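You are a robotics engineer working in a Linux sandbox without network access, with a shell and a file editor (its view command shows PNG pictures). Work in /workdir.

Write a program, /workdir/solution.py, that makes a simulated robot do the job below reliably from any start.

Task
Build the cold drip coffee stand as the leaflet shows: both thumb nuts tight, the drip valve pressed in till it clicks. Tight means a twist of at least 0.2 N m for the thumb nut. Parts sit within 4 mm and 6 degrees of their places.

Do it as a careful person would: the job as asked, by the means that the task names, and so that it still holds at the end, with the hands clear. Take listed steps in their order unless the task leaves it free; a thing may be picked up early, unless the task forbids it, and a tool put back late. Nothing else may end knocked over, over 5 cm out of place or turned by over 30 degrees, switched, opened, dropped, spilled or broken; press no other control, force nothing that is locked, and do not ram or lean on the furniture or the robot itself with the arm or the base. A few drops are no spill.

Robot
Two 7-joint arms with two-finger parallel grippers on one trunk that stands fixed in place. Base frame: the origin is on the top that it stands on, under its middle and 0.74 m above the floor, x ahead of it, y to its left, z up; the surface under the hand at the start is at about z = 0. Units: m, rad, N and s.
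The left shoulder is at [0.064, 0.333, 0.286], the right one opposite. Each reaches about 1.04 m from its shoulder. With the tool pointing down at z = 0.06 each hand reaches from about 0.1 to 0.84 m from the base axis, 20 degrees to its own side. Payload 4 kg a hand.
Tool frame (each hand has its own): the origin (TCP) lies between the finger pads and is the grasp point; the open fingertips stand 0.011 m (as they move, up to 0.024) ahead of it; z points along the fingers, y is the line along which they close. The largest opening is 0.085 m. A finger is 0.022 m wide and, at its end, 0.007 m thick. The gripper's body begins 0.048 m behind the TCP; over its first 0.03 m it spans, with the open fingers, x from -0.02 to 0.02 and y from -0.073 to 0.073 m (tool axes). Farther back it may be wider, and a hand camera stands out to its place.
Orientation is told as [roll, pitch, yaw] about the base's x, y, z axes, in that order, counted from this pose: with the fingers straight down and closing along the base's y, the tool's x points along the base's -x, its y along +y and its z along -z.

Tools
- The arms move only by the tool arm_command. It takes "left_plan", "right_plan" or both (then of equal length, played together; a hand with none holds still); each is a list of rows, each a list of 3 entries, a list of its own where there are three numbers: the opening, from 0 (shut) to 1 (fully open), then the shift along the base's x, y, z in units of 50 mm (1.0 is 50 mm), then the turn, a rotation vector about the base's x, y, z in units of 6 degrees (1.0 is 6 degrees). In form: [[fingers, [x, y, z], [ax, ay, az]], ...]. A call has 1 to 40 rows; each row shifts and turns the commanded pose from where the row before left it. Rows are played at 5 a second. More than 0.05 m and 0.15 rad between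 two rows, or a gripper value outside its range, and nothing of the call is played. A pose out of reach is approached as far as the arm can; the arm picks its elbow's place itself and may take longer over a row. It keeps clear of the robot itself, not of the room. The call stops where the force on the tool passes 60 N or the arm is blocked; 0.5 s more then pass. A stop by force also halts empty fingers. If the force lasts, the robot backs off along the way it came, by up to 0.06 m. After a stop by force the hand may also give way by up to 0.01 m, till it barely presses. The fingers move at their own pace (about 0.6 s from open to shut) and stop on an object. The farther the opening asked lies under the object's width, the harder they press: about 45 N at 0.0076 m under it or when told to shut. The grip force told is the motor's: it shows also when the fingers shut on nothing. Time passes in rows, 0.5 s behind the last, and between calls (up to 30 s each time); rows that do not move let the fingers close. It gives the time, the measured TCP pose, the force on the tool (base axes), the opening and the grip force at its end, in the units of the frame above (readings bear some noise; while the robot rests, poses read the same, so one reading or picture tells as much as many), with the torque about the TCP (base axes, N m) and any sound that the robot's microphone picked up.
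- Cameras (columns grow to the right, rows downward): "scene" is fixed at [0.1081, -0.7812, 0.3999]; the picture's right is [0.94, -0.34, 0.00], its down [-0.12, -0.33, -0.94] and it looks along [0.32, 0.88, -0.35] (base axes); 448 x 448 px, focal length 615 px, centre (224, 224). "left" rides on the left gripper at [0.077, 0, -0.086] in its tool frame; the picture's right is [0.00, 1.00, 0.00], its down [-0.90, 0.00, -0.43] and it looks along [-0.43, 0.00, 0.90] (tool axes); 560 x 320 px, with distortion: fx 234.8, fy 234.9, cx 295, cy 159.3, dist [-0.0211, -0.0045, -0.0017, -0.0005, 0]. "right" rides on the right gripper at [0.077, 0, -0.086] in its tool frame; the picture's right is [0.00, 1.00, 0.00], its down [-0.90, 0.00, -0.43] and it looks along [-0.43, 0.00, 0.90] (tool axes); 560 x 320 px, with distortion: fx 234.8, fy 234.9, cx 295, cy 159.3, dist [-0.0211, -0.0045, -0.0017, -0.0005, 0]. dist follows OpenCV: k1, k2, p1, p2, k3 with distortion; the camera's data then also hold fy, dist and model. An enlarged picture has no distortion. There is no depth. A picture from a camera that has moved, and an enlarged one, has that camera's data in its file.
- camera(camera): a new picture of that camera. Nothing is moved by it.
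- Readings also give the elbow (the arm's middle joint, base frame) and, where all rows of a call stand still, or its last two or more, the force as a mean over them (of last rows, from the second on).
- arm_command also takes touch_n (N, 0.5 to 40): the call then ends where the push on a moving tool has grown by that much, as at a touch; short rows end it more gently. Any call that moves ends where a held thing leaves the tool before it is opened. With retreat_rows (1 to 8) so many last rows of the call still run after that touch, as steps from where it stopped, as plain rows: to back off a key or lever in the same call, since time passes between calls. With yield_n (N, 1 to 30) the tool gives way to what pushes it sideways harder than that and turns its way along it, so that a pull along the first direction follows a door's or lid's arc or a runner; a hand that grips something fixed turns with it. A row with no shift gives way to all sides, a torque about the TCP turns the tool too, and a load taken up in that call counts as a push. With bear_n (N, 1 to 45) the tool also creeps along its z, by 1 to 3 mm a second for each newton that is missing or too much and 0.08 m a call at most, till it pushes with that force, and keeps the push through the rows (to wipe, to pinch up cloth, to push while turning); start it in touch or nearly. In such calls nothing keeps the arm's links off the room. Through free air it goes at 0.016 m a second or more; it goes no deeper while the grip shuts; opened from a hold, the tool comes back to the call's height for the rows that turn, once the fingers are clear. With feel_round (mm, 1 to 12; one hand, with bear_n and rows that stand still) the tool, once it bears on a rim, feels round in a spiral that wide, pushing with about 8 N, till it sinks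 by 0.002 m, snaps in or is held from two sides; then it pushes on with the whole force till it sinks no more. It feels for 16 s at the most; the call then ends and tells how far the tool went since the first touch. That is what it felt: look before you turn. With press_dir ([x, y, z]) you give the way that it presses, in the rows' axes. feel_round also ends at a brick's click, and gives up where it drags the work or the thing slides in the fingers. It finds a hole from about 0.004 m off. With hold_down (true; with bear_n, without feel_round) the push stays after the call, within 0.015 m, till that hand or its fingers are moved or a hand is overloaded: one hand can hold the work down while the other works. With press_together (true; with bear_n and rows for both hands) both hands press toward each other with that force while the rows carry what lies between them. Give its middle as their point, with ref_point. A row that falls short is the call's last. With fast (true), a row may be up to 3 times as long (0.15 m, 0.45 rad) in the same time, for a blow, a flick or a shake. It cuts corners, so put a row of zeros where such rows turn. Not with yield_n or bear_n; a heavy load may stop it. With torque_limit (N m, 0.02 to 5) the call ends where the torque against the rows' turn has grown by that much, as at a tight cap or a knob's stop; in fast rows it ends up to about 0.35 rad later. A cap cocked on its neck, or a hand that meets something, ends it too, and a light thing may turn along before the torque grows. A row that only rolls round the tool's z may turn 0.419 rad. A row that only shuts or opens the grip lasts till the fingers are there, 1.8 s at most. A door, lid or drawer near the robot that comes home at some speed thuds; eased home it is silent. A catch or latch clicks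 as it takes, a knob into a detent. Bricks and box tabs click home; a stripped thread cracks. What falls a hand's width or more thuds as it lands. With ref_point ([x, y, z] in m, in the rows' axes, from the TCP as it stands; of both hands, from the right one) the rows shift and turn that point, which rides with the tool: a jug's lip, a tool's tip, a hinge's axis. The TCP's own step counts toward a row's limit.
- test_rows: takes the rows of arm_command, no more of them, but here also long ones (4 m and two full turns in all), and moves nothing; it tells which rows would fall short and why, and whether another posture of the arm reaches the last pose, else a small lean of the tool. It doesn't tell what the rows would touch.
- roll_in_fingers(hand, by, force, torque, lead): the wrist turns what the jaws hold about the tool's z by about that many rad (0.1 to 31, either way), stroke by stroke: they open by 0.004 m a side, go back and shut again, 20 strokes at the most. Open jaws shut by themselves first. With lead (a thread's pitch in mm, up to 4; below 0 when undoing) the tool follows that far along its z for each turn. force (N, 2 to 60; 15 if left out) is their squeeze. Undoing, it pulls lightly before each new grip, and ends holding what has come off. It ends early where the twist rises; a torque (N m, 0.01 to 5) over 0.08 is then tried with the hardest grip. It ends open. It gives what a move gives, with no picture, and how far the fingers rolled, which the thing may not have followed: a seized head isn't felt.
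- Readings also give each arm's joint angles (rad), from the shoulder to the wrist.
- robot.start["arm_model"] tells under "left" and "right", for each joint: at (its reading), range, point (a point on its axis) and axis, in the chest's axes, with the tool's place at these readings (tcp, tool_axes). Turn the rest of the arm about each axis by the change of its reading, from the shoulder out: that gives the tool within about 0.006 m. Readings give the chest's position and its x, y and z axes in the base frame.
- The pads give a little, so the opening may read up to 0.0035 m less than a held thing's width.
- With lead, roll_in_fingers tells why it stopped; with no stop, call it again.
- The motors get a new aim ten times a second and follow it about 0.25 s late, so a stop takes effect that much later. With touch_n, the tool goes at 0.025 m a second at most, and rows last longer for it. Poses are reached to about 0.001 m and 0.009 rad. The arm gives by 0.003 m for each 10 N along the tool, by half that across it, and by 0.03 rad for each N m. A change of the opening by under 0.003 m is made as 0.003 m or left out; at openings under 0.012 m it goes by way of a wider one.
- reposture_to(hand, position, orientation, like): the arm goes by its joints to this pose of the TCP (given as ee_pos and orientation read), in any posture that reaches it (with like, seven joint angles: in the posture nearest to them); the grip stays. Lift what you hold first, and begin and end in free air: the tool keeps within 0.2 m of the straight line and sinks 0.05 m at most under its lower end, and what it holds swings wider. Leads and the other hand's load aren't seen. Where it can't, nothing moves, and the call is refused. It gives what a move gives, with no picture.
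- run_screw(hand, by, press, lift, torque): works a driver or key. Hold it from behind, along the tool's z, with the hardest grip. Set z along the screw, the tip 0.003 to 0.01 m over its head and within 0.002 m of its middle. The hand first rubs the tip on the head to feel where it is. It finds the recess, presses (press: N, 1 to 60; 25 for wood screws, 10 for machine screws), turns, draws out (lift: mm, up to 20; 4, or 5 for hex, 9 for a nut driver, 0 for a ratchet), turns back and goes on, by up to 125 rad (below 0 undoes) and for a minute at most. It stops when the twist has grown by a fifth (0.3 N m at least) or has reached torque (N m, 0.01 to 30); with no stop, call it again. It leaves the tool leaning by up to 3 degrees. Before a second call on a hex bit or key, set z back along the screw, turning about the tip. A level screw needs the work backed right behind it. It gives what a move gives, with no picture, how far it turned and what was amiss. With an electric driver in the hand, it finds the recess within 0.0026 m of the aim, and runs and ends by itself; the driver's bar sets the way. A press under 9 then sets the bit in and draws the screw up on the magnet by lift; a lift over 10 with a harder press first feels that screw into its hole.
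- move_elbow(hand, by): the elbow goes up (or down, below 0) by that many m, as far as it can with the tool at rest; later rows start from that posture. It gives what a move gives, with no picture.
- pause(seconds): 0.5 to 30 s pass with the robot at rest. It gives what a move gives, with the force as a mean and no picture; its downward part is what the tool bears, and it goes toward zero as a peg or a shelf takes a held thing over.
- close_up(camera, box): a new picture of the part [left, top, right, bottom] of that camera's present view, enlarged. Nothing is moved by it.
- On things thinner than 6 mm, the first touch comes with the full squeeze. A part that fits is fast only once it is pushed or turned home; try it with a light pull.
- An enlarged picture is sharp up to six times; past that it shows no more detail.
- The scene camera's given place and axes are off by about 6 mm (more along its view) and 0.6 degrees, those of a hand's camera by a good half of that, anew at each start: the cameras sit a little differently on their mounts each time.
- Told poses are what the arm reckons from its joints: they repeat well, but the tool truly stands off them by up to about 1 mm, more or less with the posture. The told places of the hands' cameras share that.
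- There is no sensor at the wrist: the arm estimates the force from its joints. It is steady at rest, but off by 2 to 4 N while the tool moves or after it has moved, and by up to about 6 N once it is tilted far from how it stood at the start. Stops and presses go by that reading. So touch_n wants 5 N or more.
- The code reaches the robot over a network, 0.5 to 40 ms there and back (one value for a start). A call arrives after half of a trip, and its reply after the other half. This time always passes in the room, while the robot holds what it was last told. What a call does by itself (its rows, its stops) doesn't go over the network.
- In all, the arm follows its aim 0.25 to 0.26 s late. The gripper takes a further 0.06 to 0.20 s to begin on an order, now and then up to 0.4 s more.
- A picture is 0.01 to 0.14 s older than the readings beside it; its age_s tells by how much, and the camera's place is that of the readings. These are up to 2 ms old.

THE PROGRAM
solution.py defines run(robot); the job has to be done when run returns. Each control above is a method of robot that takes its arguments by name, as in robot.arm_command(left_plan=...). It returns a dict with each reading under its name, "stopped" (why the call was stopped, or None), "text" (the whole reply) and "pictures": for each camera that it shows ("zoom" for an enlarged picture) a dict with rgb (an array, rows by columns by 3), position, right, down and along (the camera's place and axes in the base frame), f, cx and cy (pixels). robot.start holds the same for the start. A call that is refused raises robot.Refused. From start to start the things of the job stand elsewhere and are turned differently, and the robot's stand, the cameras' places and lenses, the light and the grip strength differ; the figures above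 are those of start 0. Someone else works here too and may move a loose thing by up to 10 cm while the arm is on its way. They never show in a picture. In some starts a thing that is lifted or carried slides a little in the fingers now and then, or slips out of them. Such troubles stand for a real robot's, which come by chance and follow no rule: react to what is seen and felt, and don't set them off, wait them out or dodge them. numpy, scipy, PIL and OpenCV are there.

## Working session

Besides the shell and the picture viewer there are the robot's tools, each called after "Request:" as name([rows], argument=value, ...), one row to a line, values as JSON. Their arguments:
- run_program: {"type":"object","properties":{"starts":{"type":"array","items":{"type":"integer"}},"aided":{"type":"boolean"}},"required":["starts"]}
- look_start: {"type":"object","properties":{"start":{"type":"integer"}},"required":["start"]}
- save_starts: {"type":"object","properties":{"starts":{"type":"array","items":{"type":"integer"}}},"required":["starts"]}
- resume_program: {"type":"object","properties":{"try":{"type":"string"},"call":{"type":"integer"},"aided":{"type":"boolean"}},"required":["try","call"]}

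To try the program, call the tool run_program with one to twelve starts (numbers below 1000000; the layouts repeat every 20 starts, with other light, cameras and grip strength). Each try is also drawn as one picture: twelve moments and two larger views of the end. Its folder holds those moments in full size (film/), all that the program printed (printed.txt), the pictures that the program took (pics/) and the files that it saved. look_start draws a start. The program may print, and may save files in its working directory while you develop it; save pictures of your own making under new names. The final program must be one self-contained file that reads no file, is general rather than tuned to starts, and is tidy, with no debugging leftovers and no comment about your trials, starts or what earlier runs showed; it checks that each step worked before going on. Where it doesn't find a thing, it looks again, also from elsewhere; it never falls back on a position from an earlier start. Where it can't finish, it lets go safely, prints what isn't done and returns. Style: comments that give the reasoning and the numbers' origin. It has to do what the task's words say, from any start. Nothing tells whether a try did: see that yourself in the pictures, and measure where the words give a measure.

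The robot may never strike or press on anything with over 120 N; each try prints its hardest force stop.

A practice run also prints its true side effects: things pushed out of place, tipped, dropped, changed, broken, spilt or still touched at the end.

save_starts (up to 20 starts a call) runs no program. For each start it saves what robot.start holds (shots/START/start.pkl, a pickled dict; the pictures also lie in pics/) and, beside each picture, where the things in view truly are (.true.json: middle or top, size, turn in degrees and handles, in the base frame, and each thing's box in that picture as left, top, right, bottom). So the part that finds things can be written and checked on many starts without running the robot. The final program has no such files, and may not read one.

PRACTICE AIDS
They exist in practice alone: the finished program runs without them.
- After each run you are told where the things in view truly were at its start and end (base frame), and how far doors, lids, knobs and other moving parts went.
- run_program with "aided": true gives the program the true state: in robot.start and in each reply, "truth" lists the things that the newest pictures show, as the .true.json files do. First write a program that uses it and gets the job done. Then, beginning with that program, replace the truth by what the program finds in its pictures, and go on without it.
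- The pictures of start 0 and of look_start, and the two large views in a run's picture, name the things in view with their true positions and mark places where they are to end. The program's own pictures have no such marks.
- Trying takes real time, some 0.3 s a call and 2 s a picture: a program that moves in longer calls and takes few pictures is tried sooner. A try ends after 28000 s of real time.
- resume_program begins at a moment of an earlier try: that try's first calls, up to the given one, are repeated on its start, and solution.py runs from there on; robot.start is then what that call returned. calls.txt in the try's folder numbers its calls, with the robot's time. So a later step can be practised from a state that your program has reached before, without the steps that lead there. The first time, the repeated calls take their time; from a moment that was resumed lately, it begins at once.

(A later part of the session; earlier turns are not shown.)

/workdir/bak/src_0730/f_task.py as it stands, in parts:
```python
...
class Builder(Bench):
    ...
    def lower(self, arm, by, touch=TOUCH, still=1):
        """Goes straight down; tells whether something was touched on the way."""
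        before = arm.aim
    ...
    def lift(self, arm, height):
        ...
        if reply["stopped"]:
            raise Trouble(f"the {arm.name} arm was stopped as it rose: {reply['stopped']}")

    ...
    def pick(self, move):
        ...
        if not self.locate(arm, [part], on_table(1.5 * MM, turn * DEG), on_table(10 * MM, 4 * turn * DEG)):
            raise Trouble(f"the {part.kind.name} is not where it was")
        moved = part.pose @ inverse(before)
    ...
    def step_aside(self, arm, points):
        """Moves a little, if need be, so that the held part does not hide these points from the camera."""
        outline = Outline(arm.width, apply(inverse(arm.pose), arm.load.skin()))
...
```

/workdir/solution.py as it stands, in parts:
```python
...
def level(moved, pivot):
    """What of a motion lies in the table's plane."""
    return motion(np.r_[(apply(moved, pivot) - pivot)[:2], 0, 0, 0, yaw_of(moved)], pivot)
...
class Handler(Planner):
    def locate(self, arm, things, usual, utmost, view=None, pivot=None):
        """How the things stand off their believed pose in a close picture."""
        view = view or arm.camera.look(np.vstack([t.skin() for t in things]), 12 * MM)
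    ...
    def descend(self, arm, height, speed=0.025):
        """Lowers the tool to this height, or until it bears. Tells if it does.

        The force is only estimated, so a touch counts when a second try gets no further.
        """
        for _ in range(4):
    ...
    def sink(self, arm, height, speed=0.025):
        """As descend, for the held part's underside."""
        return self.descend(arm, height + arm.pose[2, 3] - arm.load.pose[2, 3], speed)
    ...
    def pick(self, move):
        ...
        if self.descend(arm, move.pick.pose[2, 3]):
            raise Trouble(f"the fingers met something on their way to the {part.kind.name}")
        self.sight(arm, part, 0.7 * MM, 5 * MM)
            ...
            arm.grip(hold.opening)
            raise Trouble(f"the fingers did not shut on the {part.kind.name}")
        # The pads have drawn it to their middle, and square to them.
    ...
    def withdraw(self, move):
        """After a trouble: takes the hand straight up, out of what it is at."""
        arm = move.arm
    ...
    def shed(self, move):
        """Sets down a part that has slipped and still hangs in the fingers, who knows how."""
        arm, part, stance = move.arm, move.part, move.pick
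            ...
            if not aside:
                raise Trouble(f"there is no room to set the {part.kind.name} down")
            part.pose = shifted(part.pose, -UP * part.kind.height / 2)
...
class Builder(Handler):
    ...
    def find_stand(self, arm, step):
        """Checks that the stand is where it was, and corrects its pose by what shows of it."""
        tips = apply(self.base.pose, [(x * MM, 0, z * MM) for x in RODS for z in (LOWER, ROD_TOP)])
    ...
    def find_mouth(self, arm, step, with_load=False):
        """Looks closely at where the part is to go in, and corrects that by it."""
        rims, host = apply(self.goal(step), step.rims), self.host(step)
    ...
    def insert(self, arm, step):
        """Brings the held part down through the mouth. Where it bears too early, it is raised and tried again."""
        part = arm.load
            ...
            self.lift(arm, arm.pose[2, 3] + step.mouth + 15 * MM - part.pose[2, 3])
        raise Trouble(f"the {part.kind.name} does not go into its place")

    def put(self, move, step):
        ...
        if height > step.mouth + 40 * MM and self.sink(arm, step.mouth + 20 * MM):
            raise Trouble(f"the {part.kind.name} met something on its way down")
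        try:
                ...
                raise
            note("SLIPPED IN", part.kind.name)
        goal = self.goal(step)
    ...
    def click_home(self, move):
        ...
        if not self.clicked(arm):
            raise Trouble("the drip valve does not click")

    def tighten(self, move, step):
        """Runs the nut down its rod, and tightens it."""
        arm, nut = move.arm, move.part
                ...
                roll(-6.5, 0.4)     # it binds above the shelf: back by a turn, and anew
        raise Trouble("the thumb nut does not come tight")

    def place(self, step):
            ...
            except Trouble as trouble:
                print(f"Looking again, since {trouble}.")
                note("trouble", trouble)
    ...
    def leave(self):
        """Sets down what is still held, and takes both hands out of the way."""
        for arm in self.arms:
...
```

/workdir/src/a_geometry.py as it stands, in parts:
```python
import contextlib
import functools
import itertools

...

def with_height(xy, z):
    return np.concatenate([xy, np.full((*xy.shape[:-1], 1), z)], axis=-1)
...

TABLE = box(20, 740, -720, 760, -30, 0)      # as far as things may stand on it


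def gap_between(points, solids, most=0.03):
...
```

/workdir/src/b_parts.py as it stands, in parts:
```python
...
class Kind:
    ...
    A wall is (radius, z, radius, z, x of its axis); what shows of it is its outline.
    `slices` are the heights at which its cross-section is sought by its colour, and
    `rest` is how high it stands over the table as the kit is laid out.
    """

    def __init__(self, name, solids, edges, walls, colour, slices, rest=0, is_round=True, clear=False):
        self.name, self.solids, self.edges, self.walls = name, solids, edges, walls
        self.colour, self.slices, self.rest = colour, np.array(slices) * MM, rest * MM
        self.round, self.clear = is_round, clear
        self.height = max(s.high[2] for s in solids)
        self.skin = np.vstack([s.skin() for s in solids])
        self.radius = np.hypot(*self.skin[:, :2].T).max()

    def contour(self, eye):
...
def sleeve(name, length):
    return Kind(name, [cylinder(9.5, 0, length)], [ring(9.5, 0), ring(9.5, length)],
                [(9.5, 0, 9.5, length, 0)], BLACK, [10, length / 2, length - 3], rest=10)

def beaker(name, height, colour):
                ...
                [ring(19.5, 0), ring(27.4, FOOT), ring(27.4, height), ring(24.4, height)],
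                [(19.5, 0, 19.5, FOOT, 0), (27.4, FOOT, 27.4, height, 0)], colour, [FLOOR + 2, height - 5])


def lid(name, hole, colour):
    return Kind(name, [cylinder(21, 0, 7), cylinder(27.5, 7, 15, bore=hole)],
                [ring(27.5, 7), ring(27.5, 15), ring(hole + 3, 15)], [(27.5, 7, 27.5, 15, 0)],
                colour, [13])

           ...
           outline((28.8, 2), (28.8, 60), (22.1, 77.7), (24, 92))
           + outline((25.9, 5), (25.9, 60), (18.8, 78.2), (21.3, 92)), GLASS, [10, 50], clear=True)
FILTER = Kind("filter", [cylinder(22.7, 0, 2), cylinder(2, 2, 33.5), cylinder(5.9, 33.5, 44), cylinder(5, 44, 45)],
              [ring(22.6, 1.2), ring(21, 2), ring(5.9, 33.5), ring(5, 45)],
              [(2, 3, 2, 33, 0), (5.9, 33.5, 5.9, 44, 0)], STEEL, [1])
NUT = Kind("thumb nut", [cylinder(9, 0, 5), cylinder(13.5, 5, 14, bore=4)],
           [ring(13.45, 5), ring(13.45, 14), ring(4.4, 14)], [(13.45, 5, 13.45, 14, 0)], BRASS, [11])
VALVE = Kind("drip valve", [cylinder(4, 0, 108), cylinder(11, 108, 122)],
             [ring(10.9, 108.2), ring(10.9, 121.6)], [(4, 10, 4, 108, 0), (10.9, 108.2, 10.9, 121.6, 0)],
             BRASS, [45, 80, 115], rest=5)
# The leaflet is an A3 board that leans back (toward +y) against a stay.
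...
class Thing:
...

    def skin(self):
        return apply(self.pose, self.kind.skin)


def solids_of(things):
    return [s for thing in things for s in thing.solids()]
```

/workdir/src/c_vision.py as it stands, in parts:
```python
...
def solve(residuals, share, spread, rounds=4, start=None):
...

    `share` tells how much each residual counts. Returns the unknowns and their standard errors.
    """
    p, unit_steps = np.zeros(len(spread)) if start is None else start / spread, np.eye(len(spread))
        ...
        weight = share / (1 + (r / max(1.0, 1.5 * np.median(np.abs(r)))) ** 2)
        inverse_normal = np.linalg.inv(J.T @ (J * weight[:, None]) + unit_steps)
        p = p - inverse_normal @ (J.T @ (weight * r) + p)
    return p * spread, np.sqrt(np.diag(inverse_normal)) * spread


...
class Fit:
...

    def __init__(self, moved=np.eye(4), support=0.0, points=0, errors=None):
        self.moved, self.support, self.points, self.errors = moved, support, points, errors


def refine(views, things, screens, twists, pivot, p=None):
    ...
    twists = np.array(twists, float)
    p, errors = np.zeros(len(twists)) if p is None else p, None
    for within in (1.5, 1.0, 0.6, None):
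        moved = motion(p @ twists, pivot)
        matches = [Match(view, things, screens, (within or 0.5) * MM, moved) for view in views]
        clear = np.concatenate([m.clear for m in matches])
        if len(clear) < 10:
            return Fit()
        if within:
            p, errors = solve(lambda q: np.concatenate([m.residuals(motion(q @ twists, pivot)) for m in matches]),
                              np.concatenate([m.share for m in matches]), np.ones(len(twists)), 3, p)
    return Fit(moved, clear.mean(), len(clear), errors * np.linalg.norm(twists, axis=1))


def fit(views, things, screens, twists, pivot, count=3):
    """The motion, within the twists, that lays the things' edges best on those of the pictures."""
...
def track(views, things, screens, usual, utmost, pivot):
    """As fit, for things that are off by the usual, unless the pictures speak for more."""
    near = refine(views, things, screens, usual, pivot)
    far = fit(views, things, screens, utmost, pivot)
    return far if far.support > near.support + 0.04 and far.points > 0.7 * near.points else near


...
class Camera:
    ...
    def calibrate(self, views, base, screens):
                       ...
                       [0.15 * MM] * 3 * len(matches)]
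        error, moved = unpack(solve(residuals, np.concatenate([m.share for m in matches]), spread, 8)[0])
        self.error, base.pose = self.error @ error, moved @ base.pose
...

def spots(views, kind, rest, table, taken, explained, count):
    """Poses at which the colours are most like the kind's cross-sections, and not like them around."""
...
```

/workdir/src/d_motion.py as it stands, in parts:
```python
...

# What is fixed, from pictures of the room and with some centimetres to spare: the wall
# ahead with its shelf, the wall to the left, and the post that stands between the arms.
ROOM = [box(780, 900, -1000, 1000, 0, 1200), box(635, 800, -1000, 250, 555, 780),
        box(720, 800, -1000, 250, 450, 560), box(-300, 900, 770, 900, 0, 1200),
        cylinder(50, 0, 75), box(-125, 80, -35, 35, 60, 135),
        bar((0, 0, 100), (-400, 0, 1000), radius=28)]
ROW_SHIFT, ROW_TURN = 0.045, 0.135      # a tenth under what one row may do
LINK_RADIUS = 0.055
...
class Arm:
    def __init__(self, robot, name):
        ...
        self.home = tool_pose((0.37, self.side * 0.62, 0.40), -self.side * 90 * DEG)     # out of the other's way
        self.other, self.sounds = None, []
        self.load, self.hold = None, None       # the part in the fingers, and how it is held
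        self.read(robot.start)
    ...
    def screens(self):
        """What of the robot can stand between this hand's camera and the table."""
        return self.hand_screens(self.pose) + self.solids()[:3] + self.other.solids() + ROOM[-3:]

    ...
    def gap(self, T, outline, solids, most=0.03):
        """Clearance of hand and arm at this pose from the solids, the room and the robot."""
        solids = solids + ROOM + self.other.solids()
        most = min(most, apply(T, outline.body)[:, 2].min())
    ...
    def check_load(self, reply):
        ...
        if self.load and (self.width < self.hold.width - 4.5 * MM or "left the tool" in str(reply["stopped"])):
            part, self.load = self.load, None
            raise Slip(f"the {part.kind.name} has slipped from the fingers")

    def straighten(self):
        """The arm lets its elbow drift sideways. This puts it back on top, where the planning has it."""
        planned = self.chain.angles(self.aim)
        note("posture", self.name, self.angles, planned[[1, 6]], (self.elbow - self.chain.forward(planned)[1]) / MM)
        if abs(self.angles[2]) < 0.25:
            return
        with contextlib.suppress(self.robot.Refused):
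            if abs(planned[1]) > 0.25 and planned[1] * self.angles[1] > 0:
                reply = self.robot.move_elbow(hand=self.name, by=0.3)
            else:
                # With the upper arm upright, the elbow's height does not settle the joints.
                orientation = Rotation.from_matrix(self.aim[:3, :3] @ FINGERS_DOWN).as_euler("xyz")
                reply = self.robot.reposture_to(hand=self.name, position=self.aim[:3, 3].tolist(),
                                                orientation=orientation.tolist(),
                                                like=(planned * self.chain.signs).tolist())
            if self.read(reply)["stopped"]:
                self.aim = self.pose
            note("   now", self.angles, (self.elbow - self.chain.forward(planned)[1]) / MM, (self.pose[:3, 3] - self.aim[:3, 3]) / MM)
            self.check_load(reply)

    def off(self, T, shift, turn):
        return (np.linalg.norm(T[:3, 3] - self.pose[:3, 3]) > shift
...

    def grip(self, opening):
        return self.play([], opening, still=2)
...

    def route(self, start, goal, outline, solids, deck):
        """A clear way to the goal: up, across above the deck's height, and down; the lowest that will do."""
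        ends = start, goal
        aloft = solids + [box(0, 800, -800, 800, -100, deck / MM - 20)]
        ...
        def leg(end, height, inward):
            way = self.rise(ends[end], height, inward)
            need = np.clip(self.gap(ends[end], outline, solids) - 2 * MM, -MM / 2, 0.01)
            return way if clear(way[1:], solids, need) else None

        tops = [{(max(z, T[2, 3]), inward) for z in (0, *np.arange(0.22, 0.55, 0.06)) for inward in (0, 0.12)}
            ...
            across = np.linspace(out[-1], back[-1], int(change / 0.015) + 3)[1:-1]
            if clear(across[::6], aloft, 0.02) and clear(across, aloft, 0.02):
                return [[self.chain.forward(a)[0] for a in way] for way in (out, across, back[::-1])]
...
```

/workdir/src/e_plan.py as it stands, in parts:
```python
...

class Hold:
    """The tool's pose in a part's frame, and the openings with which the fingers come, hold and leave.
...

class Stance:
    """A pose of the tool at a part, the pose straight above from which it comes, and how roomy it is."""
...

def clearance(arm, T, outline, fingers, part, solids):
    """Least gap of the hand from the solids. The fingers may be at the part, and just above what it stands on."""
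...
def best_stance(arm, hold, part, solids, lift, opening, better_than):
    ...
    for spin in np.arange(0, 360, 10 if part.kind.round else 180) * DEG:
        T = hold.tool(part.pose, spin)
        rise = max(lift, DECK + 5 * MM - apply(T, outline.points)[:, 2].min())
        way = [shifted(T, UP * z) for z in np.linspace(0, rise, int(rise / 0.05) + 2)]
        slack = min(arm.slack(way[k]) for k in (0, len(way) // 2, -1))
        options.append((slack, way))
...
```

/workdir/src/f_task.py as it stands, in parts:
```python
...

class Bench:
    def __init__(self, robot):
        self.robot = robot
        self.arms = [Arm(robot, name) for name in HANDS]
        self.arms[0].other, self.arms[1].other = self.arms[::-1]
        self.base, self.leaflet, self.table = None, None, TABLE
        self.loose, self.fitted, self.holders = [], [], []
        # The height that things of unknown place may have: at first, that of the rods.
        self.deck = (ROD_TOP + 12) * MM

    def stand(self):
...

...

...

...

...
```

View /workdir/tmp/m.png

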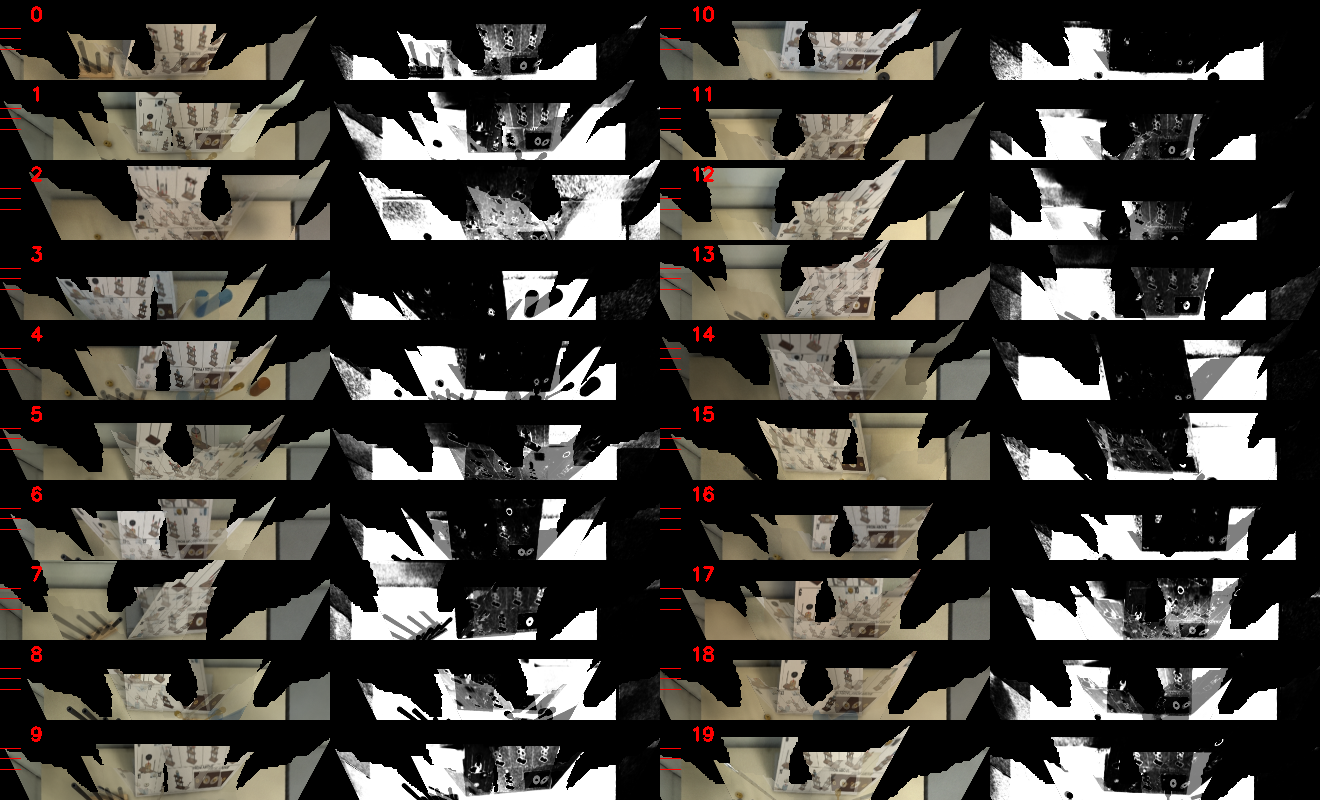

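```bash
cd /workdir; python3 - <<'E'
import re
def sub(path,a,b,n=1):
    s=open(path).read(); assert s.count(a)>=1,(path,a[:60]); assert n==0 or s.count(a)==n,(path,a[:60],s.count(a)); open(path,'w').write(s.replace(a,b))
A='src/a_geometry.py'
sub(A,'import contextlib\n','import contextlib\nimport dataclasses\n')
sub(A,'''def with_height(xy, z):''','''def is_upright(T):
    return lean_of(T) < 4 * DEG


def with_height(xy, z):''')
sub(A,'''TABLE = box(20, 740, -720, 760, -30, 0)      # as far as things may stand on it
''','''TABLE = box(20, 740, -720, 760, -30, 0)      # as far as things may stand on it
NOWHERE = frame(-UP)                        # the pose of a thing that has fallen, until it is found
''')
B='src/b_parts.py'
sub(B,'''    `slices` are the heights at which its cross-section is sought by its colour, and
    `rest` is how high it stands over the table as the kit is laid out.
    """

    def __init__(self, name, solids, edges, walls, colour, slices, rest=0, is_round=True, clear=False):
        self.name, self.solids, self.edges, self.walls = name, solids, edges, walls
        self.colour, self.slices, self.rest = colour, np.array(slices) * MM, rest * MM
        self.round, self.clear = is_round, clear
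        self.height = max(s.high[2] for s in solids)
        self.skin = np.vstack([s.skin() for s in solids])
        self.radius = np.hypot(*self.skin[:, :2].T).max()
''','''    `slices` are the heights at which its cross-section is sought by its colour, `rest` is how
    high it stands over the table as the kit is laid out, and `pitches` are the angles at which
    it can come to rest by itself: 0 is upright, 90 on its side and 180 upside down.
    """

    def __init__(self, name, solids, edges, walls, colour, slices, rest=0, pitches=(0,), is_round=True, clear=False):
        self.name, self.solids, self.edges, self.walls = name, solids, edges, walls
        self.colour, self.slices, self.rest = colour, np.array(slices) * MM, rest * MM
        self.round, self.clear = is_round, clear
        self.height = max(s.high[2] for s in solids)
        self.skin = np.vstack([s.skin() for s in solids])
        self.reach = np.linalg.norm(self.skin - UP * self.height / 2, axis=1).max()
        self.postures = [self.posture(rot_y(pitch * DEG)) for pitch in pitches]

    def posture(self, R):
        """The pose in which it rests on z = 0 when so turned, with its middle over the origin."""
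        return frame(-R[:, 2] * [1, 1, 0] * self.height / 2 - UP * (self.skin @ R[2]).min(), R)
''')
sub(B,'''BLACK, [10, length / 2, length - 3], rest=10)''','''BLACK, [10, length / 2, length - 3], rest=10, pitches=(0, 90))''')
sub(B,'''                [(19.5, 0, 19.5, FOOT, 0), (27.4, FOOT, 27.4, height, 0)], colour, [FLOOR + 2, height - 5])''','''                [(19.5, 0, 19.5, FOOT, 0), (27.4, FOOT, 27.4, height, 0)],
                colour, [FLOOR + 2, height - 5], pitches=(0, 90, 180))''')
sub(B,'''                [ring(27.5, 7), ring(27.5, 15), ring(hole + 3, 15)], [(27.5, 7, 27.5, 15, 0)],
                colour, [13])''','''                [ring(21, 0), ring(27.5, 7), ring(27.5, 15), ring(hole + 3, 15)], [(27.5, 7, 27.5, 15, 0)],
                colour, [13], pitches=(0, 90, 180))''')
sub(B,'''           + outline((25.9, 5), (25.9, 60), (18.8, 78.2), (21.3, 92)), GLASS, [10, 50], clear=True)''','''           + outline((25.9, 5), (25.9, 60), (18.8, 78.2), (21.3, 92)),
           GLASS, [10, 50], pitches=(0, 90), clear=True)''')
sub(B,'''(5.9, 33.5, 5.9, 44, 0)], STEEL, [1])''','''(5.9, 33.5, 5.9, 44, 0)], STEEL, [1], pitches=(0, 111.8))''')
sub(B,'''           [ring(13.45, 5), ring(13.45, 14), ring(4.4, 14)], [(13.45, 5, 13.45, 14, 0)], BRASS, [11])''','''           [ring(9, 0), ring(13.45, 5), ring(13.45, 14), ring(4.4, 14)], [(13.45, 5, 13.45, 14, 0)],
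           BRASS, [11], pitches=(0, 90, 180))''')
sub(B,'''BRASS, [45, 80, 115], rest=5)''','''BRASS, [45, 80, 115], rest=5, pitches=(86.3,))''')
sub(B,'''    def skin(self):
        return apply(self.pose, self.kind.skin)
''','''    def skin(self):
        return apply(self.pose, self.kind.skin)

    def middle(self):
        return apply(self.pose, UP * self.kind.height / 2)

    def ways(self, shift, rise=0.0):
        """Twists about its middle that move it by `shift` over the table, and by `rise` off it."""
        none, (x, y, z) = np.zeros(3), self.pose[:3, :3].T
        lying = abs(z[2]) < 0.7
        twists = [np.r_[shift, 0, 0, none], np.r_[0, shift, 0, none], np.r_[UP * rise, none]]
        if lying or not self.kind.round:
            twists.append(np.r_[none, UP * shift / self.kind.reach])
        for axis in [unit(np.cross(UP, z))] if lying else [x, y]:
            twists.append(np.r_[none, axis * 2 * rise / self.kind.reach])
        return np.array([twist for twist in twists if twist.any()])
''')
C='src/c_vision.py'
sub(C,'''        if within:
            p, errors = solve(lambda q: np.concatenate([m.residuals(motion(q @ twists, pivot)) for m in matches]),
                              np.concatenate([m.share for m in matches]), np.ones(len(twists)), 3, p)
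    return Fit(moved, clear.mean(), len(clear), errors * np.linalg.norm(twists, axis=1))
''','''        if within:
            p = solve(lambda q: np.concatenate([m.residuals(motion(q @ twists, pivot)) for m in matches]),
                      share, np.ones(len(twists)), 3, p)
    # A thing that has slid along its length still fits on its long edges, but not on most edges.
    return Fit(moved, min(clear.mean(), np.average(clear, weights=share)), len(clear))
''')
sub(C,'''        clear = np.concatenate([m.clear for m in matches])
''','''        clear, share = np.concatenate([m.clear for m in matches]), np.concatenate([m.share for m in matches])
''')
sub(C,'''    p, errors = np.zeros(len(twists)) if p is None else p, None
''','''    p = np.zeros(len(twists)) if p is None else p
''')
sub(C,'''    def __init__(self, moved=np.eye(4), support=0.0, points=0, errors=None):
        self.moved, self.support, self.points, self.errors = moved, support, points, errors
''','''    def __init__(self, moved=np.eye(4), support=0.0, points=0):
        self.moved, self.support, self.points = moved, support, points

    def bears_out(self, thing):
        """The edges of glass are about half as clear as others."""
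        return self.support > (0.3 if thing.kind.clear else 0.45)
''')
sub(C,'''    `share` tells how much each residual counts. Returns the unknowns and their standard errors.
''','''    `share` tells how much each residual counts.
''')
sub(C,'''        inverse_normal = np.linalg.inv(J.T @ (J * weight[:, None]) + unit_steps)
        p = p - inverse_normal @ (J.T @ (weight * r) + p)
    return p * spread, np.sqrt(np.diag(inverse_normal)) * spread
''','''        p = p - np.linalg.solve(J.T @ (J * weight[:, None]) + unit_steps, J.T @ (weight * r) + p)
    return p * spread
''')
sub(C,"spread, 8)[0])","spread, 8))")
sub(C,"def fit(views, things, screens, twists, pivot, count=3):","def fit(views, things, screens, twists, pivot, count=4):")
sub(C,'''    """As fit, for things that are off by the usual, unless the pictures speak for more."""
''','''    """As fit, for things that are off by the usual, unless the pictures speak for more.

    By chance, or on a shadow's edge, a wrong pose may gain up to 0.06 of support.
    """
''')
sub(C,"near.support + 0.04 and","near.support + 0.08 and")
s=open(C).read()
i=s.index('def spots(')
s=s[:i]+'''def far_edge(views):
    """Where the table ends at the wall: straight ahead of the cameras, the steepest fall in brightness."""
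    xs, falls = np.arange(0.64, 0.88, CELL), []
    for view in views:
        strip = np.stack(np.meshgrid(xs, view.pose[1, 3] + np.linspace(-0.1, 0.1, 21)), axis=-1)
        bright = np.log(sample(view.smooth, view.project(with_height(strip, 0.0))).mean(2) + 8)
        falls.append(bright[:, :-4] - bright[:, 4:])
    return xs[2 + np.median(np.vstack(falls), axis=0).argmax()]


def spots(views, kind, posture, ground, taken, explained, count):
    """Poses on the ground at which the colours are most like the kind's cross-sections, and unlike them around."""
    n = int((kind.reach + 0.02) / CELL)
    patch = np.mgrid[-n:n + 1, -n:n + 1].transpose(1, 2, 0) * CELL
    solids = [s.filled().moved(posture) for s in kind.solids]
    heights = np.unique(np.round(apply(posture, np.outer(kind.slices, UP))[:, 2], 4))
    maps = colour_maps(views, kind.colour, heights, explained)
    yaws = (np.arange(-135, -44, 4) if kind is LEAFLET else np.arange(0, 180, 6) if not kind.round
            else np.arange(0, 360, 8) if abs(posture[2, 2]) < 0.7 else np.zeros(1)) * DEG
    scores = []
    for yaw in yaws:
        score = 0
        for z, layers in zip(heights, maps):
            points = with_height(patch, z) @ rot_z(yaw)
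            depth = np.min([s.distance(points) for s in solids if s.low[2] < z < s.high[2]], axis=0)
            for mask, sign in ((depth < -0.5 * MM, 1), ((depth > 3 * MM) & (depth < 14 * MM), -1)):
                mean = cv2.filter2D(layers, -1, (mask / max(mask.sum(), 1)).astype(np.float32))
                score = score + sign * mean[..., 0] / (mean[..., 1] + 0.2)
        scores.append(score / len(maps))
    best, score = np.argmax(scores, axis=0), np.max(scores, axis=0)
    score[ground.filled().distance(with_height(GROUND, ground.high[2])) > 5 * MM] = 0
    for solid in taken:
        score[solid.filled().distance(with_height(GROUND, max(heights[0], ground.high[2] + 5 * MM))) < 3 * MM] = 0
    peaks = np.argwhere((score == ndimage.maximum_filter(score, 9)) & (score > max(0.1, 0.3 * score.max())))
    peaks = sorted(map(tuple, peaks), key=lambda k: -score[k])[:count]
    return [(standing(*GROUND[k], 0, yaws[best[k]]), score[k]) for k in peaks]


def detect(views, kind, posture, ground, known, fixed, rises=(0,), riders=()):
    """The likeliest place of one more thing of this kind on the ground, and how sure that is (0 to 1).

    With `rises` it may lean on something. `riders` are things that it carries, posed in its frame.
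    """
    screens, posture = solids_of(known), shifted(posture, UP * ground.high[2])
    alike = (WHITE, STEEL) if kind.colour in (WHITE, STEEL) else (kind.colour,)
    explained = solids_of(t for t in known if t.kind.colour in alike)
    # Colours hardly tell one end of a lying thing, or of the base, from the other.
    ends = (0, np.pi) if riders or abs(posture[2, 2]) < 0.7 else (0,)
    best = None, 0.0
    for (spot, colour), end, rise in itertools.product(
            spots(views, kind, posture, ground, screens + fixed, explained, 6), ends, rises):
        thing = Thing(kind, spot @ standing(0, 0, rise, end) @ posture)
        things = [thing] + [Thing(t.kind, thing.pose @ t.pose) for t in riders]
        found = fit(views, things, screens, thing.ways(0.03 if kind is LEAFLET else 0.012, rise), thing.middle(), 2)
        # One whole view of a small part has some 80 points on its edges. More freedom always fits a little better.
        sure = (found.support - 0.04 * bool(rise)) * np.sqrt(colour * min(1.0, found.points / 150))
        if sure > best[1]:
            best = Thing(kind, found.moved @ thing.pose), sure
    return best
'''
open(C,'w').write(s)

D='src/d_motion.py'
sub(D,'''# What is fixed, from pictures of the room and with some centimetres to spare: the wall
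# ahead with its shelf, the wall to the left, and the post that stands between the arms.
ROOM = [box(780, 900, -1000, 1000, 0, 1200), box(635, 800, -1000, 250, 555, 780),
        box(720, 800, -1000, 250, 450, 560), box(-300, 900, 770, 900, 0, 1200),
        cylinder(50, 0, 75), box(-125, 80, -35, 35, 60, 135),
        bar((0, 0, 100), (-400, 0, 1000), radius=28)]
ROW_SHIFT''','''# What is fixed, from pictures of the room and with some centimetres to spare: the post that stands
# between the arms, the wall to the left and, from the table's far edge, the wall ahead with its shelf.
POST = [cylinder(50, 0, 75), box(-125, 80, -35, 35, 60, 135), bar((0, 0, 100), (-400, 0, 1000), radius=28)]
SIDE_WALL = box(-300, 1000, 770, 900, 0, 1200)
FAR_WALL = [box(-10, 150, -1000, 1000, 0, 1200), box(-170, 0, -1000, 250, 555, 780),
            box(-85, 0, -1000, 250, 450, 560)]
NEAREST_EDGE = 0.70     # until it is seen, the table is taken to end just beyond the kit
ROW_SHIFT''')
sub(D,'''        self.other, self.sounds = None, []
''','''        self.other, self.room, self.sounds = None, [], []
''')
sub(D,"self.other.solids() + ROOM[-3:]","self.other.solids() + POST")
sub(D,"solids = solids + ROOM + self.other.solids()","solids = solids + self.room + self.other.solids()")
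s=open(D).read()
i=s.index('    def straighten(self):'); j=s.index('    def off(self')
s=s[:i]+'''    def straighten(self):
        """The arm lets its elbow drift sideways. This puts it back on top, where the planning has it."""
        planned = self.chain.angles(self.aim)
        orientation = Rotation.from_matrix(self.aim[:3, :3] @ FINGERS_DOWN).as_euler("xyz")
        note("posture", self.name, self.angles, planned[[1, 6]], (self.elbow - self.chain.forward(planned)[1]) / MM)
        with contextlib.suppress(self.robot.Refused):
            # With the upper arm about upright, the elbow's height does not settle the joints.
            if abs(self.angles[2]) > 0.25 and abs(planned[1]) > 0.25 and planned[1] * self.angles[1] > 0:
                self.check_load(self.read(self.robot.move_elbow(hand=self.name, by=0.3)))
                note("   elbow", self.angles, (self.elbow - self.chain.forward(planned)[1]) / MM, (self.pose[:3, 3] - self.aim[:3, 3]) / MM)
        with contextlib.suppress(self.robot.Refused):
            if abs(self.angles[2]) > 0.35:
                self.check_load(self.read(self.robot.reposture_to(
                    hand=self.name, position=self.aim[:3, 3].tolist(), orientation=orientation.tolist(),
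                    like=(planned * self.chain.signs).tolist())))
                note("   repost", self.angles, (self.elbow - self.chain.forward(planned)[1]) / MM, (self.pose[:3, 3] - self.aim[:3, 3]) / MM)
        self.aim = self.pose

'''+s[j:]
open(D,'w').write(s)
sub(D,'''    def grip(self, opening):''','''    def settle(self, T):
        """Through free air to a pose close by, making up for what the arm falls short."""
        for _ in range(3):
            self.aim = self.pose
            self.line(T, speed=0.05, still=2)
            note("settle", (self.pose[:3, 3] - T[:3, 3]) / MM, turn_between(T, self.pose) / DEG)
            if not self.off(T, 0.3 * MM, 0.2 * DEG):
                return

    def grip(self, opening):''')
sub(D,'''    def route(self, start, goal, outline, solids, deck):
        """A clear way to the goal: up, across above the deck's height, and down; the lowest that will do."""
''','''    def route(self, start, goal, outline, solids, deck, spare=0.02):
        """A clear way to the goal: up, across above the deck's height, and down; the lowest that will do."""
''')
sub(D,'''            need = np.clip(self.gap(ends[end], outline, solids) - 2 * MM, -MM / 2, 0.01)
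            return way if clear(way[1:], solids, need) else None
''','''            # Where the hand is close to something already, it must not come closer.
            need = min(self.gap(ends[end], outline, solids) - 2 * MM, spare / 2)
            return way if clear(way[1:], solids, max(need, -MM / 2) if end else need) else None
''')
sub(D,"if clear(across[::6], aloft, 0.02) and clear(across, aloft, 0.02):","if clear(across[::6], aloft, spare) and clear(across, aloft, spare):")

P='src/e_plan.py'
s=open(P).read()
i=s.index('class Hold:'); j=s.index('class Stance:')
s=s[:i]+'''@dataclasses.dataclass
class Hold:
    """The tool's pose in a part's frame, and the openings with which the fingers come, hold and leave.

    A hold that is not `final` only serves to move the part on the table.
    """

    grip: np.ndarray
    opening: float
    width: float
    release: float
    final: bool

    def tool(self, pose, spin):
        return pose @ frame(rot=rot_z(spin)) @ self.grip


def holds(width, height, depth, tilts, asides=(0,), spare=20, loose=10, final=True):
    """Holds at these tilts, in mm and degrees.

    The pads meet the part `width` apart, at `height` on its axis (or aside of that, toward where
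    the hand leans), `depth` behind the fingertips. They come `spare` wider and leave `loose` wider.
    """
    found = []
    for tilt, aside in itertools.product(tilts, asides):
        T = tool_pose((-aside * np.copysign(MM, tilt), 0, height * MM), 0, tilt * DEG)
        T = shifted(T, (depth * MM - fingertip(width * MM)) * T[:3, 2])
        found.append(Hold(T, (width + spare) * MM, width * MM, (width + loose) * MM, final))
    return found


def sleeve_holds(height, tilts):
    """On a lying sleeve, the fingertips' corners leave the pads only a few mm of depth."""
    return holds(19, height, 14, tilts) + [hold for depth, tilt in ((3, 60), (4.5, 72), (0.5, 45), (1.5, 60))
                                           for hold in holds(19, height, depth, (tilt, -tilt), final=False)]


def beaker_holds(height, depth):
    return (holds(55, height, depth, (0, 15, -15, 30, -30, 45, -45))
            + holds(55, height, 11, (60, -60, -70), final=False) + holds(55, 32, 11, (135, -135), final=False))


# In the order of preference. A long sleeve is held aslant, so that the rod passes the palm; the tips
# stay above what a lid's flange or the valve's head comes to bear on. The steepest holds are for
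# parts that lie on their side, and those past 90 degrees for parts that are upside down.
HOLDS = {
    LONG: sleeve_holds(104, (45, 55, 38, -65, -75)),
    SHORT: sleeve_holds(69, (45, 35, 55, 20, -65)),
    JUG: (holds(58, 45, 9, (0, 20, -20, 35, -35, 50, -50), spare=16, loose=7)
          + holds(58, 45, 11, (-62,), spare=16, loose=7, final=False)),
    SHELF: (holds(56, 6, 4.5, (0, 10, -10, 20, -20, 30, -30), (0, 20, -20), spare=14)
            + holds(56, 6, 4.5, (0,), (45, -45, 70, -70), spare=14, final=False)
            + holds(56, 6, 0.5, (20, -20), (0, 45, -45, 70, -70), spare=14, final=False)
            + holds(56, 6, -2.5, (35, -35), (0, 45, -45, 70, -70), spare=14, final=False)),
    CUP: beaker_holds(55, 10),
    FILTER: (holds(12, 40, 4, (0,), loose=3.5) + holds(12, 39, 6, (25, -25, 40, -40), final=False)
             + holds(12, 31.4, 1.5, (-70, -77), final=False) + holds(12, 31.4, 0, (-70, -63), final=False)),
    CUP_LID: (holds(55, 11.5, 3, (0, 15, -15, 28, -28)) + holds(55, 11.5, 1, (42, -42), final=False)
              + holds(55, 5.7, 0, (135, -135), (-7.8,), final=False)),
    NUT: (holds(27, 10, 6, (0,)) + holds(27, 10.5, 2.5, (20, -20, 30, -30, 40, -40), final=False)
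          + holds(27, 4.8, 0, (135, -135), (-4.4,), final=False)),
    TANK: beaker_holds(86, 11),
    VALVE: (holds(22, 115, 6, (20, -20)) + holds(22, 116.5, 5, (35, -35)) + holds(22, 115, 6, (0,))
            + holds(22, 117.5, 3, (50, -50)) + holds(22, 117.5, 4.5, (65, -65)) + holds(22, 117.5, 1.5, (50, -50))),
}
HOLDS[TANK_LID] = HOLDS[CUP_LID]
# Shut fingers with their lowest edge, which is 11 mm off their middle, 3 mm over the middle of the valve's head.
PRESSES = [hold for tilt in (15, -15, 30, -30, 45, -45)
           for hold in holds(0, 125 + 11 * abs(np.sin(tilt * DEG)), 0, (tilt,), (-11 * np.cos(tilt * DEG),), 0, 0)]


'''+s[j:]
open(P,'w').write(s)
sub(P,'''        T = hold.tool(part.pose, spin)
''','''        T = hold.tool(part.pose, spin)
        if abs(T[2, 1]) > 0.3 or T[2, 2] > -0.2:        # the jaws close about level, and the fingers point down
            continue
''')
E
```

```text
(no output)
```

```bash
cd /workdir; python3 - <<'E'
def sub(path,a,b,n=1):
    s=open(path).read(); assert s.count(a)>=1,(path,a[:60]); assert n==0 or s.count(a)==n,(path,a[:60],s.count(a)); open(path,'w').write(s.replace(a,b))
sub('src/d_motion.py',"NEAREST_EDGE = 0.70     # until it is seen, the table is taken to end just beyond the kit","NEAREST_EDGE = 0.70     # a table that holds the kit with the leaflet behind it is at least this deep")
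F='src/f_task.py'
s=open(F).read()
i=s.index('class Bench:')
s=s[:i]+'''class Bench:
    def __init__(self, robot):
        self.robot = robot
        self.arms = [Arm(robot, name) for name in HANDS]
        self.arms[0].other, self.arms[1].other = self.arms[::-1]
        self.base, self.leaflet, self.table = None, None, TABLE
        self.loose, self.fitted, self.holders = [], [], []
        self.place_wall(NEAREST_EDGE)
        # The height that things of unknown place may have: at first, that of the rods.
        self.deck = (ROD_TOP + 12) * MM

    def place_wall(self, edge):
        self.edge = edge
        self.room = [SIDE_WALL, *POST] + [s.moved(standing(edge, 0)) for s in FAR_WALL]
        for arm in self.arms:
            arm.room = self.room

    def stand(self):
        return [self.base] + self.fitted

    def top(self):
        return max(s.high[2] for s in solids_of(self.stand()))

    def things(self):
        return [t for t in (self.base, self.leaflet) if t] + self.fitted + self.loose

    def screens(self, *without):
        return solids_of(t for t in self.things() if t not in without)

    def solids(self, *without):
        return self.screens(*without) + self.holders

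    def travel(self, arm, goal, opening=None):
        """Takes the tool, and what it holds, to the goal through free air."""
        if opening is not None and opening < arm.width - 3 * MM:
            arm.grip(opening)
        outline = Outline(arm.width if opening is None else opening,
                          arm.load and apply(inverse(arm.pose), arm.load.skin()))
        for _ in range(4):
            arm.aim = arm.pose
            routes = (arm.route(arm.aim, end, outline, self.solids(arm.load), self.deck, spare)
                      for spare in (0.02, 0.008, 0.0) for end in (goal, arm.home)
                      if end is goal or arm.off(end, 0.02, 0.2))
            legs = next(filter(None, routes), None)
            if legs is None:
                break
            reply = arm.follow(legs, opening)
            if reply["stopped"]:
                raise Trouble(f"the {arm.name} arm was stopped on its way: {reply['stopped']}")
            arm.straighten()
            if not arm.off(goal, 4 * MM, 0.03):
                return
        raise Trouble(f"the {arm.name} arm finds no way")

    def park(self, arm):
        if arm.off(arm.home, 0.02, 0.2):
            self.travel(arm, arm.home)

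    def views_from(self, arm, poses, points=None):
        """Pictures from those of the poses at which the open hand has room."""
        self.park(arm.other)
        outline, views = Outline(FULL_OPEN), []
        for T in poses:
            if (arm.slack(T) > 0.05 and arm.gap(T, outline, self.solids()) > 0.02
                    and arm.route(arm.home, T, outline, self.solids(), self.deck)):
                self.travel(arm, T, FULL_OPEN)
                views.append(arm.camera.look(points, 15 * MM))
        return views

    def look_round(self, thing, *others):
        """Two close pictures of the thing and those others, from directions that show most of the thing."""
        middle, screens = thing.middle(), self.screens(thing)
        points, views = np.vstack([t.skin() for t in (thing, *others)]), []
        for arm in sorted((a for a in self.arms if not a.load), key=lambda a: np.linalg.norm(a.pose[:3, 3] - middle)):
            poses = [viewpoint(arm, middle, 0.33, heading * DEG, tilt * DEG)
                     for heading in range(0, 360, 30) for tilt in (30, 15, -5)]
            shown = [(len(arm.camera.foresee(T).contour([thing], screens)[0]), T) for T in poses if arm.slack(T) > 0.1]
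            for _, T in sorted(shown, key=lambda option: -option[0]):
                ray = unit(apply(T, arm.camera.mount[:3, 3]) - middle)
                if len(views) < 2 and all(ray @ unit(v.pose[:3, 3] - middle) < np.cos(35 * DEG) for v in views):
                    views += self.views_from(arm, [T], points)
            if len(views) == 2:
                break
        return views

    def sweeps(self):
        """For each free hand four views of its half of the table, from other places each time."""
        height = max(0.38, self.top() + 0.06) if self.base else 0.38
        for dx, dy, turn in ((0, 0, 90), (0.07, -0.06, 130), (-0.04, 0.08, 50)):
            seen = {}
            for arm in self.arms:
                poses = [tool_pose((min(x + dx, self.edge - 0.28), arm.side * (y + dy) + 0.02, height),
                                   -arm.side * turn * DEG, -8 * DEG)
                         for x, y in ((0.24, 0.50), (0.46, 0.46), (0.46, 0.18), (0.24, 0.12))]
                seen[arm] = [] if arm.load else self.views_from(arm, poses)
            yield seen

    def find_wall(self):
        """Looks ahead, on both sides of the leaflet, for where the table meets the wall."""
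        views = []
        for arm in self.arms:
            views += self.views_from(arm, [tool_pose((0.45, arm.side * 0.5 + 0.02, 0.36), 0, 30 * DEG)])
        if views:
            self.place_wall(max(NEAREST_EDGE, far_edge(views)))
        note("edge", self.edge, views)

    def calibrate(self, arm):
        """Looks at the base from above on four sides and aslant from two; failing that, from between these."""
        middle, views = self.base.pose[:3, 3] + UP * 0.13, []
        sights = [(k * 90, -12, 0.33) for k in range(4)] + [(90, 28, 0.40), (270, 28, 0.40)]
        for heading in yaw_of(self.base.pose) + np.array([0, 45 * DEG]):
            poses = [viewpoint(arm, middle, distance, heading + turn * DEG, tilt * DEG)
                     for turn, tilt, distance in sights]
            views += self.views_from(arm, sorted(poses, key=lambda T: arm.chain.angles(T)[6]), self.base.skin())
            if arm.camera.calibrate(views, self.base, []):
                return
        raise Trouble(f"the {arm.name} camera does not make out the base")

    def seek(self, views, kind, known, rests, rises=(0,), riders=()):
        """One more thing of this kind, if the views leave no doubt. A rest is a posture and the ground under it."""
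        fixed = [arm.foot() for arm in self.arms] + self.room
        thing, sure = max((detect(views, kind, *rest, known, fixed, rises, riders) for rest in rests),
                          key=lambda found: found[1])
        note("detect", kind.name, thing and thing.middle() / MM, thing and lean_of(thing.pose) / DEG, sure)
        return thing if sure > SURE else None

    def laid_out(self, kind):
        """The rests of a thing as it was laid out: upright, in its holder or on the table."""
        return [(frame(UP * z), self.table) for z in {kind.rest, 0.0}]

    def survey(self):
        """Finds the wall and the base, calibrates the cameras on the base, and finds all else."""
        self.base = None
        for arm in sorted(self.arms, key=lambda arm: -abs(arm.pose[1, 3])):
            arm.camera.error = np.eye(4)
            arm.straighten()
            self.park(arm)
        self.find_wall()
        seen, missing = {arm: [] for arm in self.arms}, BASE
        for sweep in self.sweeps():
            for arm in self.arms:
                seen[arm] += sweep[arm]
            views = sum(seen.values(), [])
            if not self.base:
                self.table = table_top(views)
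                self.base = self.seek(views, BASE, [], self.laid_out(BASE))
                if not self.base:
                    continue
                for arm in self.arms[::-1]:
                    self.calibrate(arm)
                    for view in seen[arm]:
                        view.pose = view.pose @ arm.camera.error
            found = []
            for missing in (LEAFLET, *KIT):
                found.append(self.seek(views, missing, [self.base] + found, self.laid_out(missing)))
                if not found[-1]:
                    break
            else:
                self.leaflet, *self.loose = found
                self.holders = [s.moved(t.pose) for t in self.loose if t.pose[2, 3] > 0
                                for s in HOLDERS.get(t.kind, [])]
                self.deck = DECK
                return
        raise Trouble(f"the {missing.name} is nowhere to be seen")

    def move_stand(self, moved):
        for thing in self.stand():
            thing.pose = moved @ thing.pose

    def follow_stand(self, views):
        """Finds the stand, even if it has been moved; tells whether it is seen."""
        stand = self.stand()
        found = track(views, stand, self.screens(*stand), self.base.ways(1.5 * MM), self.base.ways(10 * MM),
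                      self.base.middle())
        note("follow", found.support, found.points, (found.moved @ self.base.pose - self.base.pose)[:2, 3] / MM)
        if found.bears_out(self.base):
            self.move_stand(found.moved)
            return True
        riders = [Thing(t.kind, inverse(self.base.pose) @ t.pose) for t in self.fitted]
        base = self.seek(views, BASE, [self.leaflet], self.laid_out(BASE), riders=riders)
        if base:
            self.move_stand(base.pose @ inverse(self.base.pose))
        return bool(base)

    def still_there(self, views, thing):
        found = refine(views, [thing], self.screens(thing), thing.ways(1.5 * MM), thing.middle())
        note("there", thing.kind.name, found.support, found.points)
        if found.bears_out(thing):
            thing.pose = found.moved @ thing.pose
        return found.bears_out(thing)

    def recover(self, views, thing, known):
        """Seeks a thing in any posture, on the table and on the stand, and makes sure of it from close by."""
        kind, before = thing.kind, thing.pose
        grounds = [self.table] + [t.solids()[0] for t in self.stand() if t.kind in (BASE, SHELF)]
        rests = self.laid_out(kind)[:-1] + list(itertools.product(kind.postures, grounds))
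        found = self.seek(views, kind, known, rests, rises=(0, 6 * MM))
        if found:
            thing.pose = found.pose
            close = self.look_round(thing) or views
            found = track(close, [thing], self.screens(thing), thing.ways(2 * MM, (not is_upright(thing.pose)) * 2 * MM),
                          thing.ways(6 * MM, 4 * MM), thing.middle())
            note("recover", kind.name, found, close, [thing], self.screens(thing))
            if found.bears_out(thing):
                thing.pose = found.moved @ thing.pose
                thing.pose = shifted(thing.pose, UP * max(0, -thing.skin()[:, 2].min()))
                return True
        thing.pose = before
        return False

    def review(self):
        """Looks the table over for things that have fallen or been moved; with a hand full, only for the stand.

        A thing that shows nowhere else may just be hidden where it was.
        """
        views, missing = [], [self.base]
        for sweep in self.sweeps():
            views += sum(sweep.values(), [])
            if not self.follow_stand(views):
                self.deck = self.top() + 12 * MM
                continue
            self.deck = DECK
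            if any(arm.load for arm in self.arms):
                return
            missing = [t for t in self.loose if not self.still_there(views, t)]
            for thing in list(missing):
                if self.recover(views, thing, [t for t in self.things() if t not in missing]):
                    missing.remove(thing)
            if not missing:
                return
        for thing in missing:
            if thing is self.base or thing.pose is NOWHERE:
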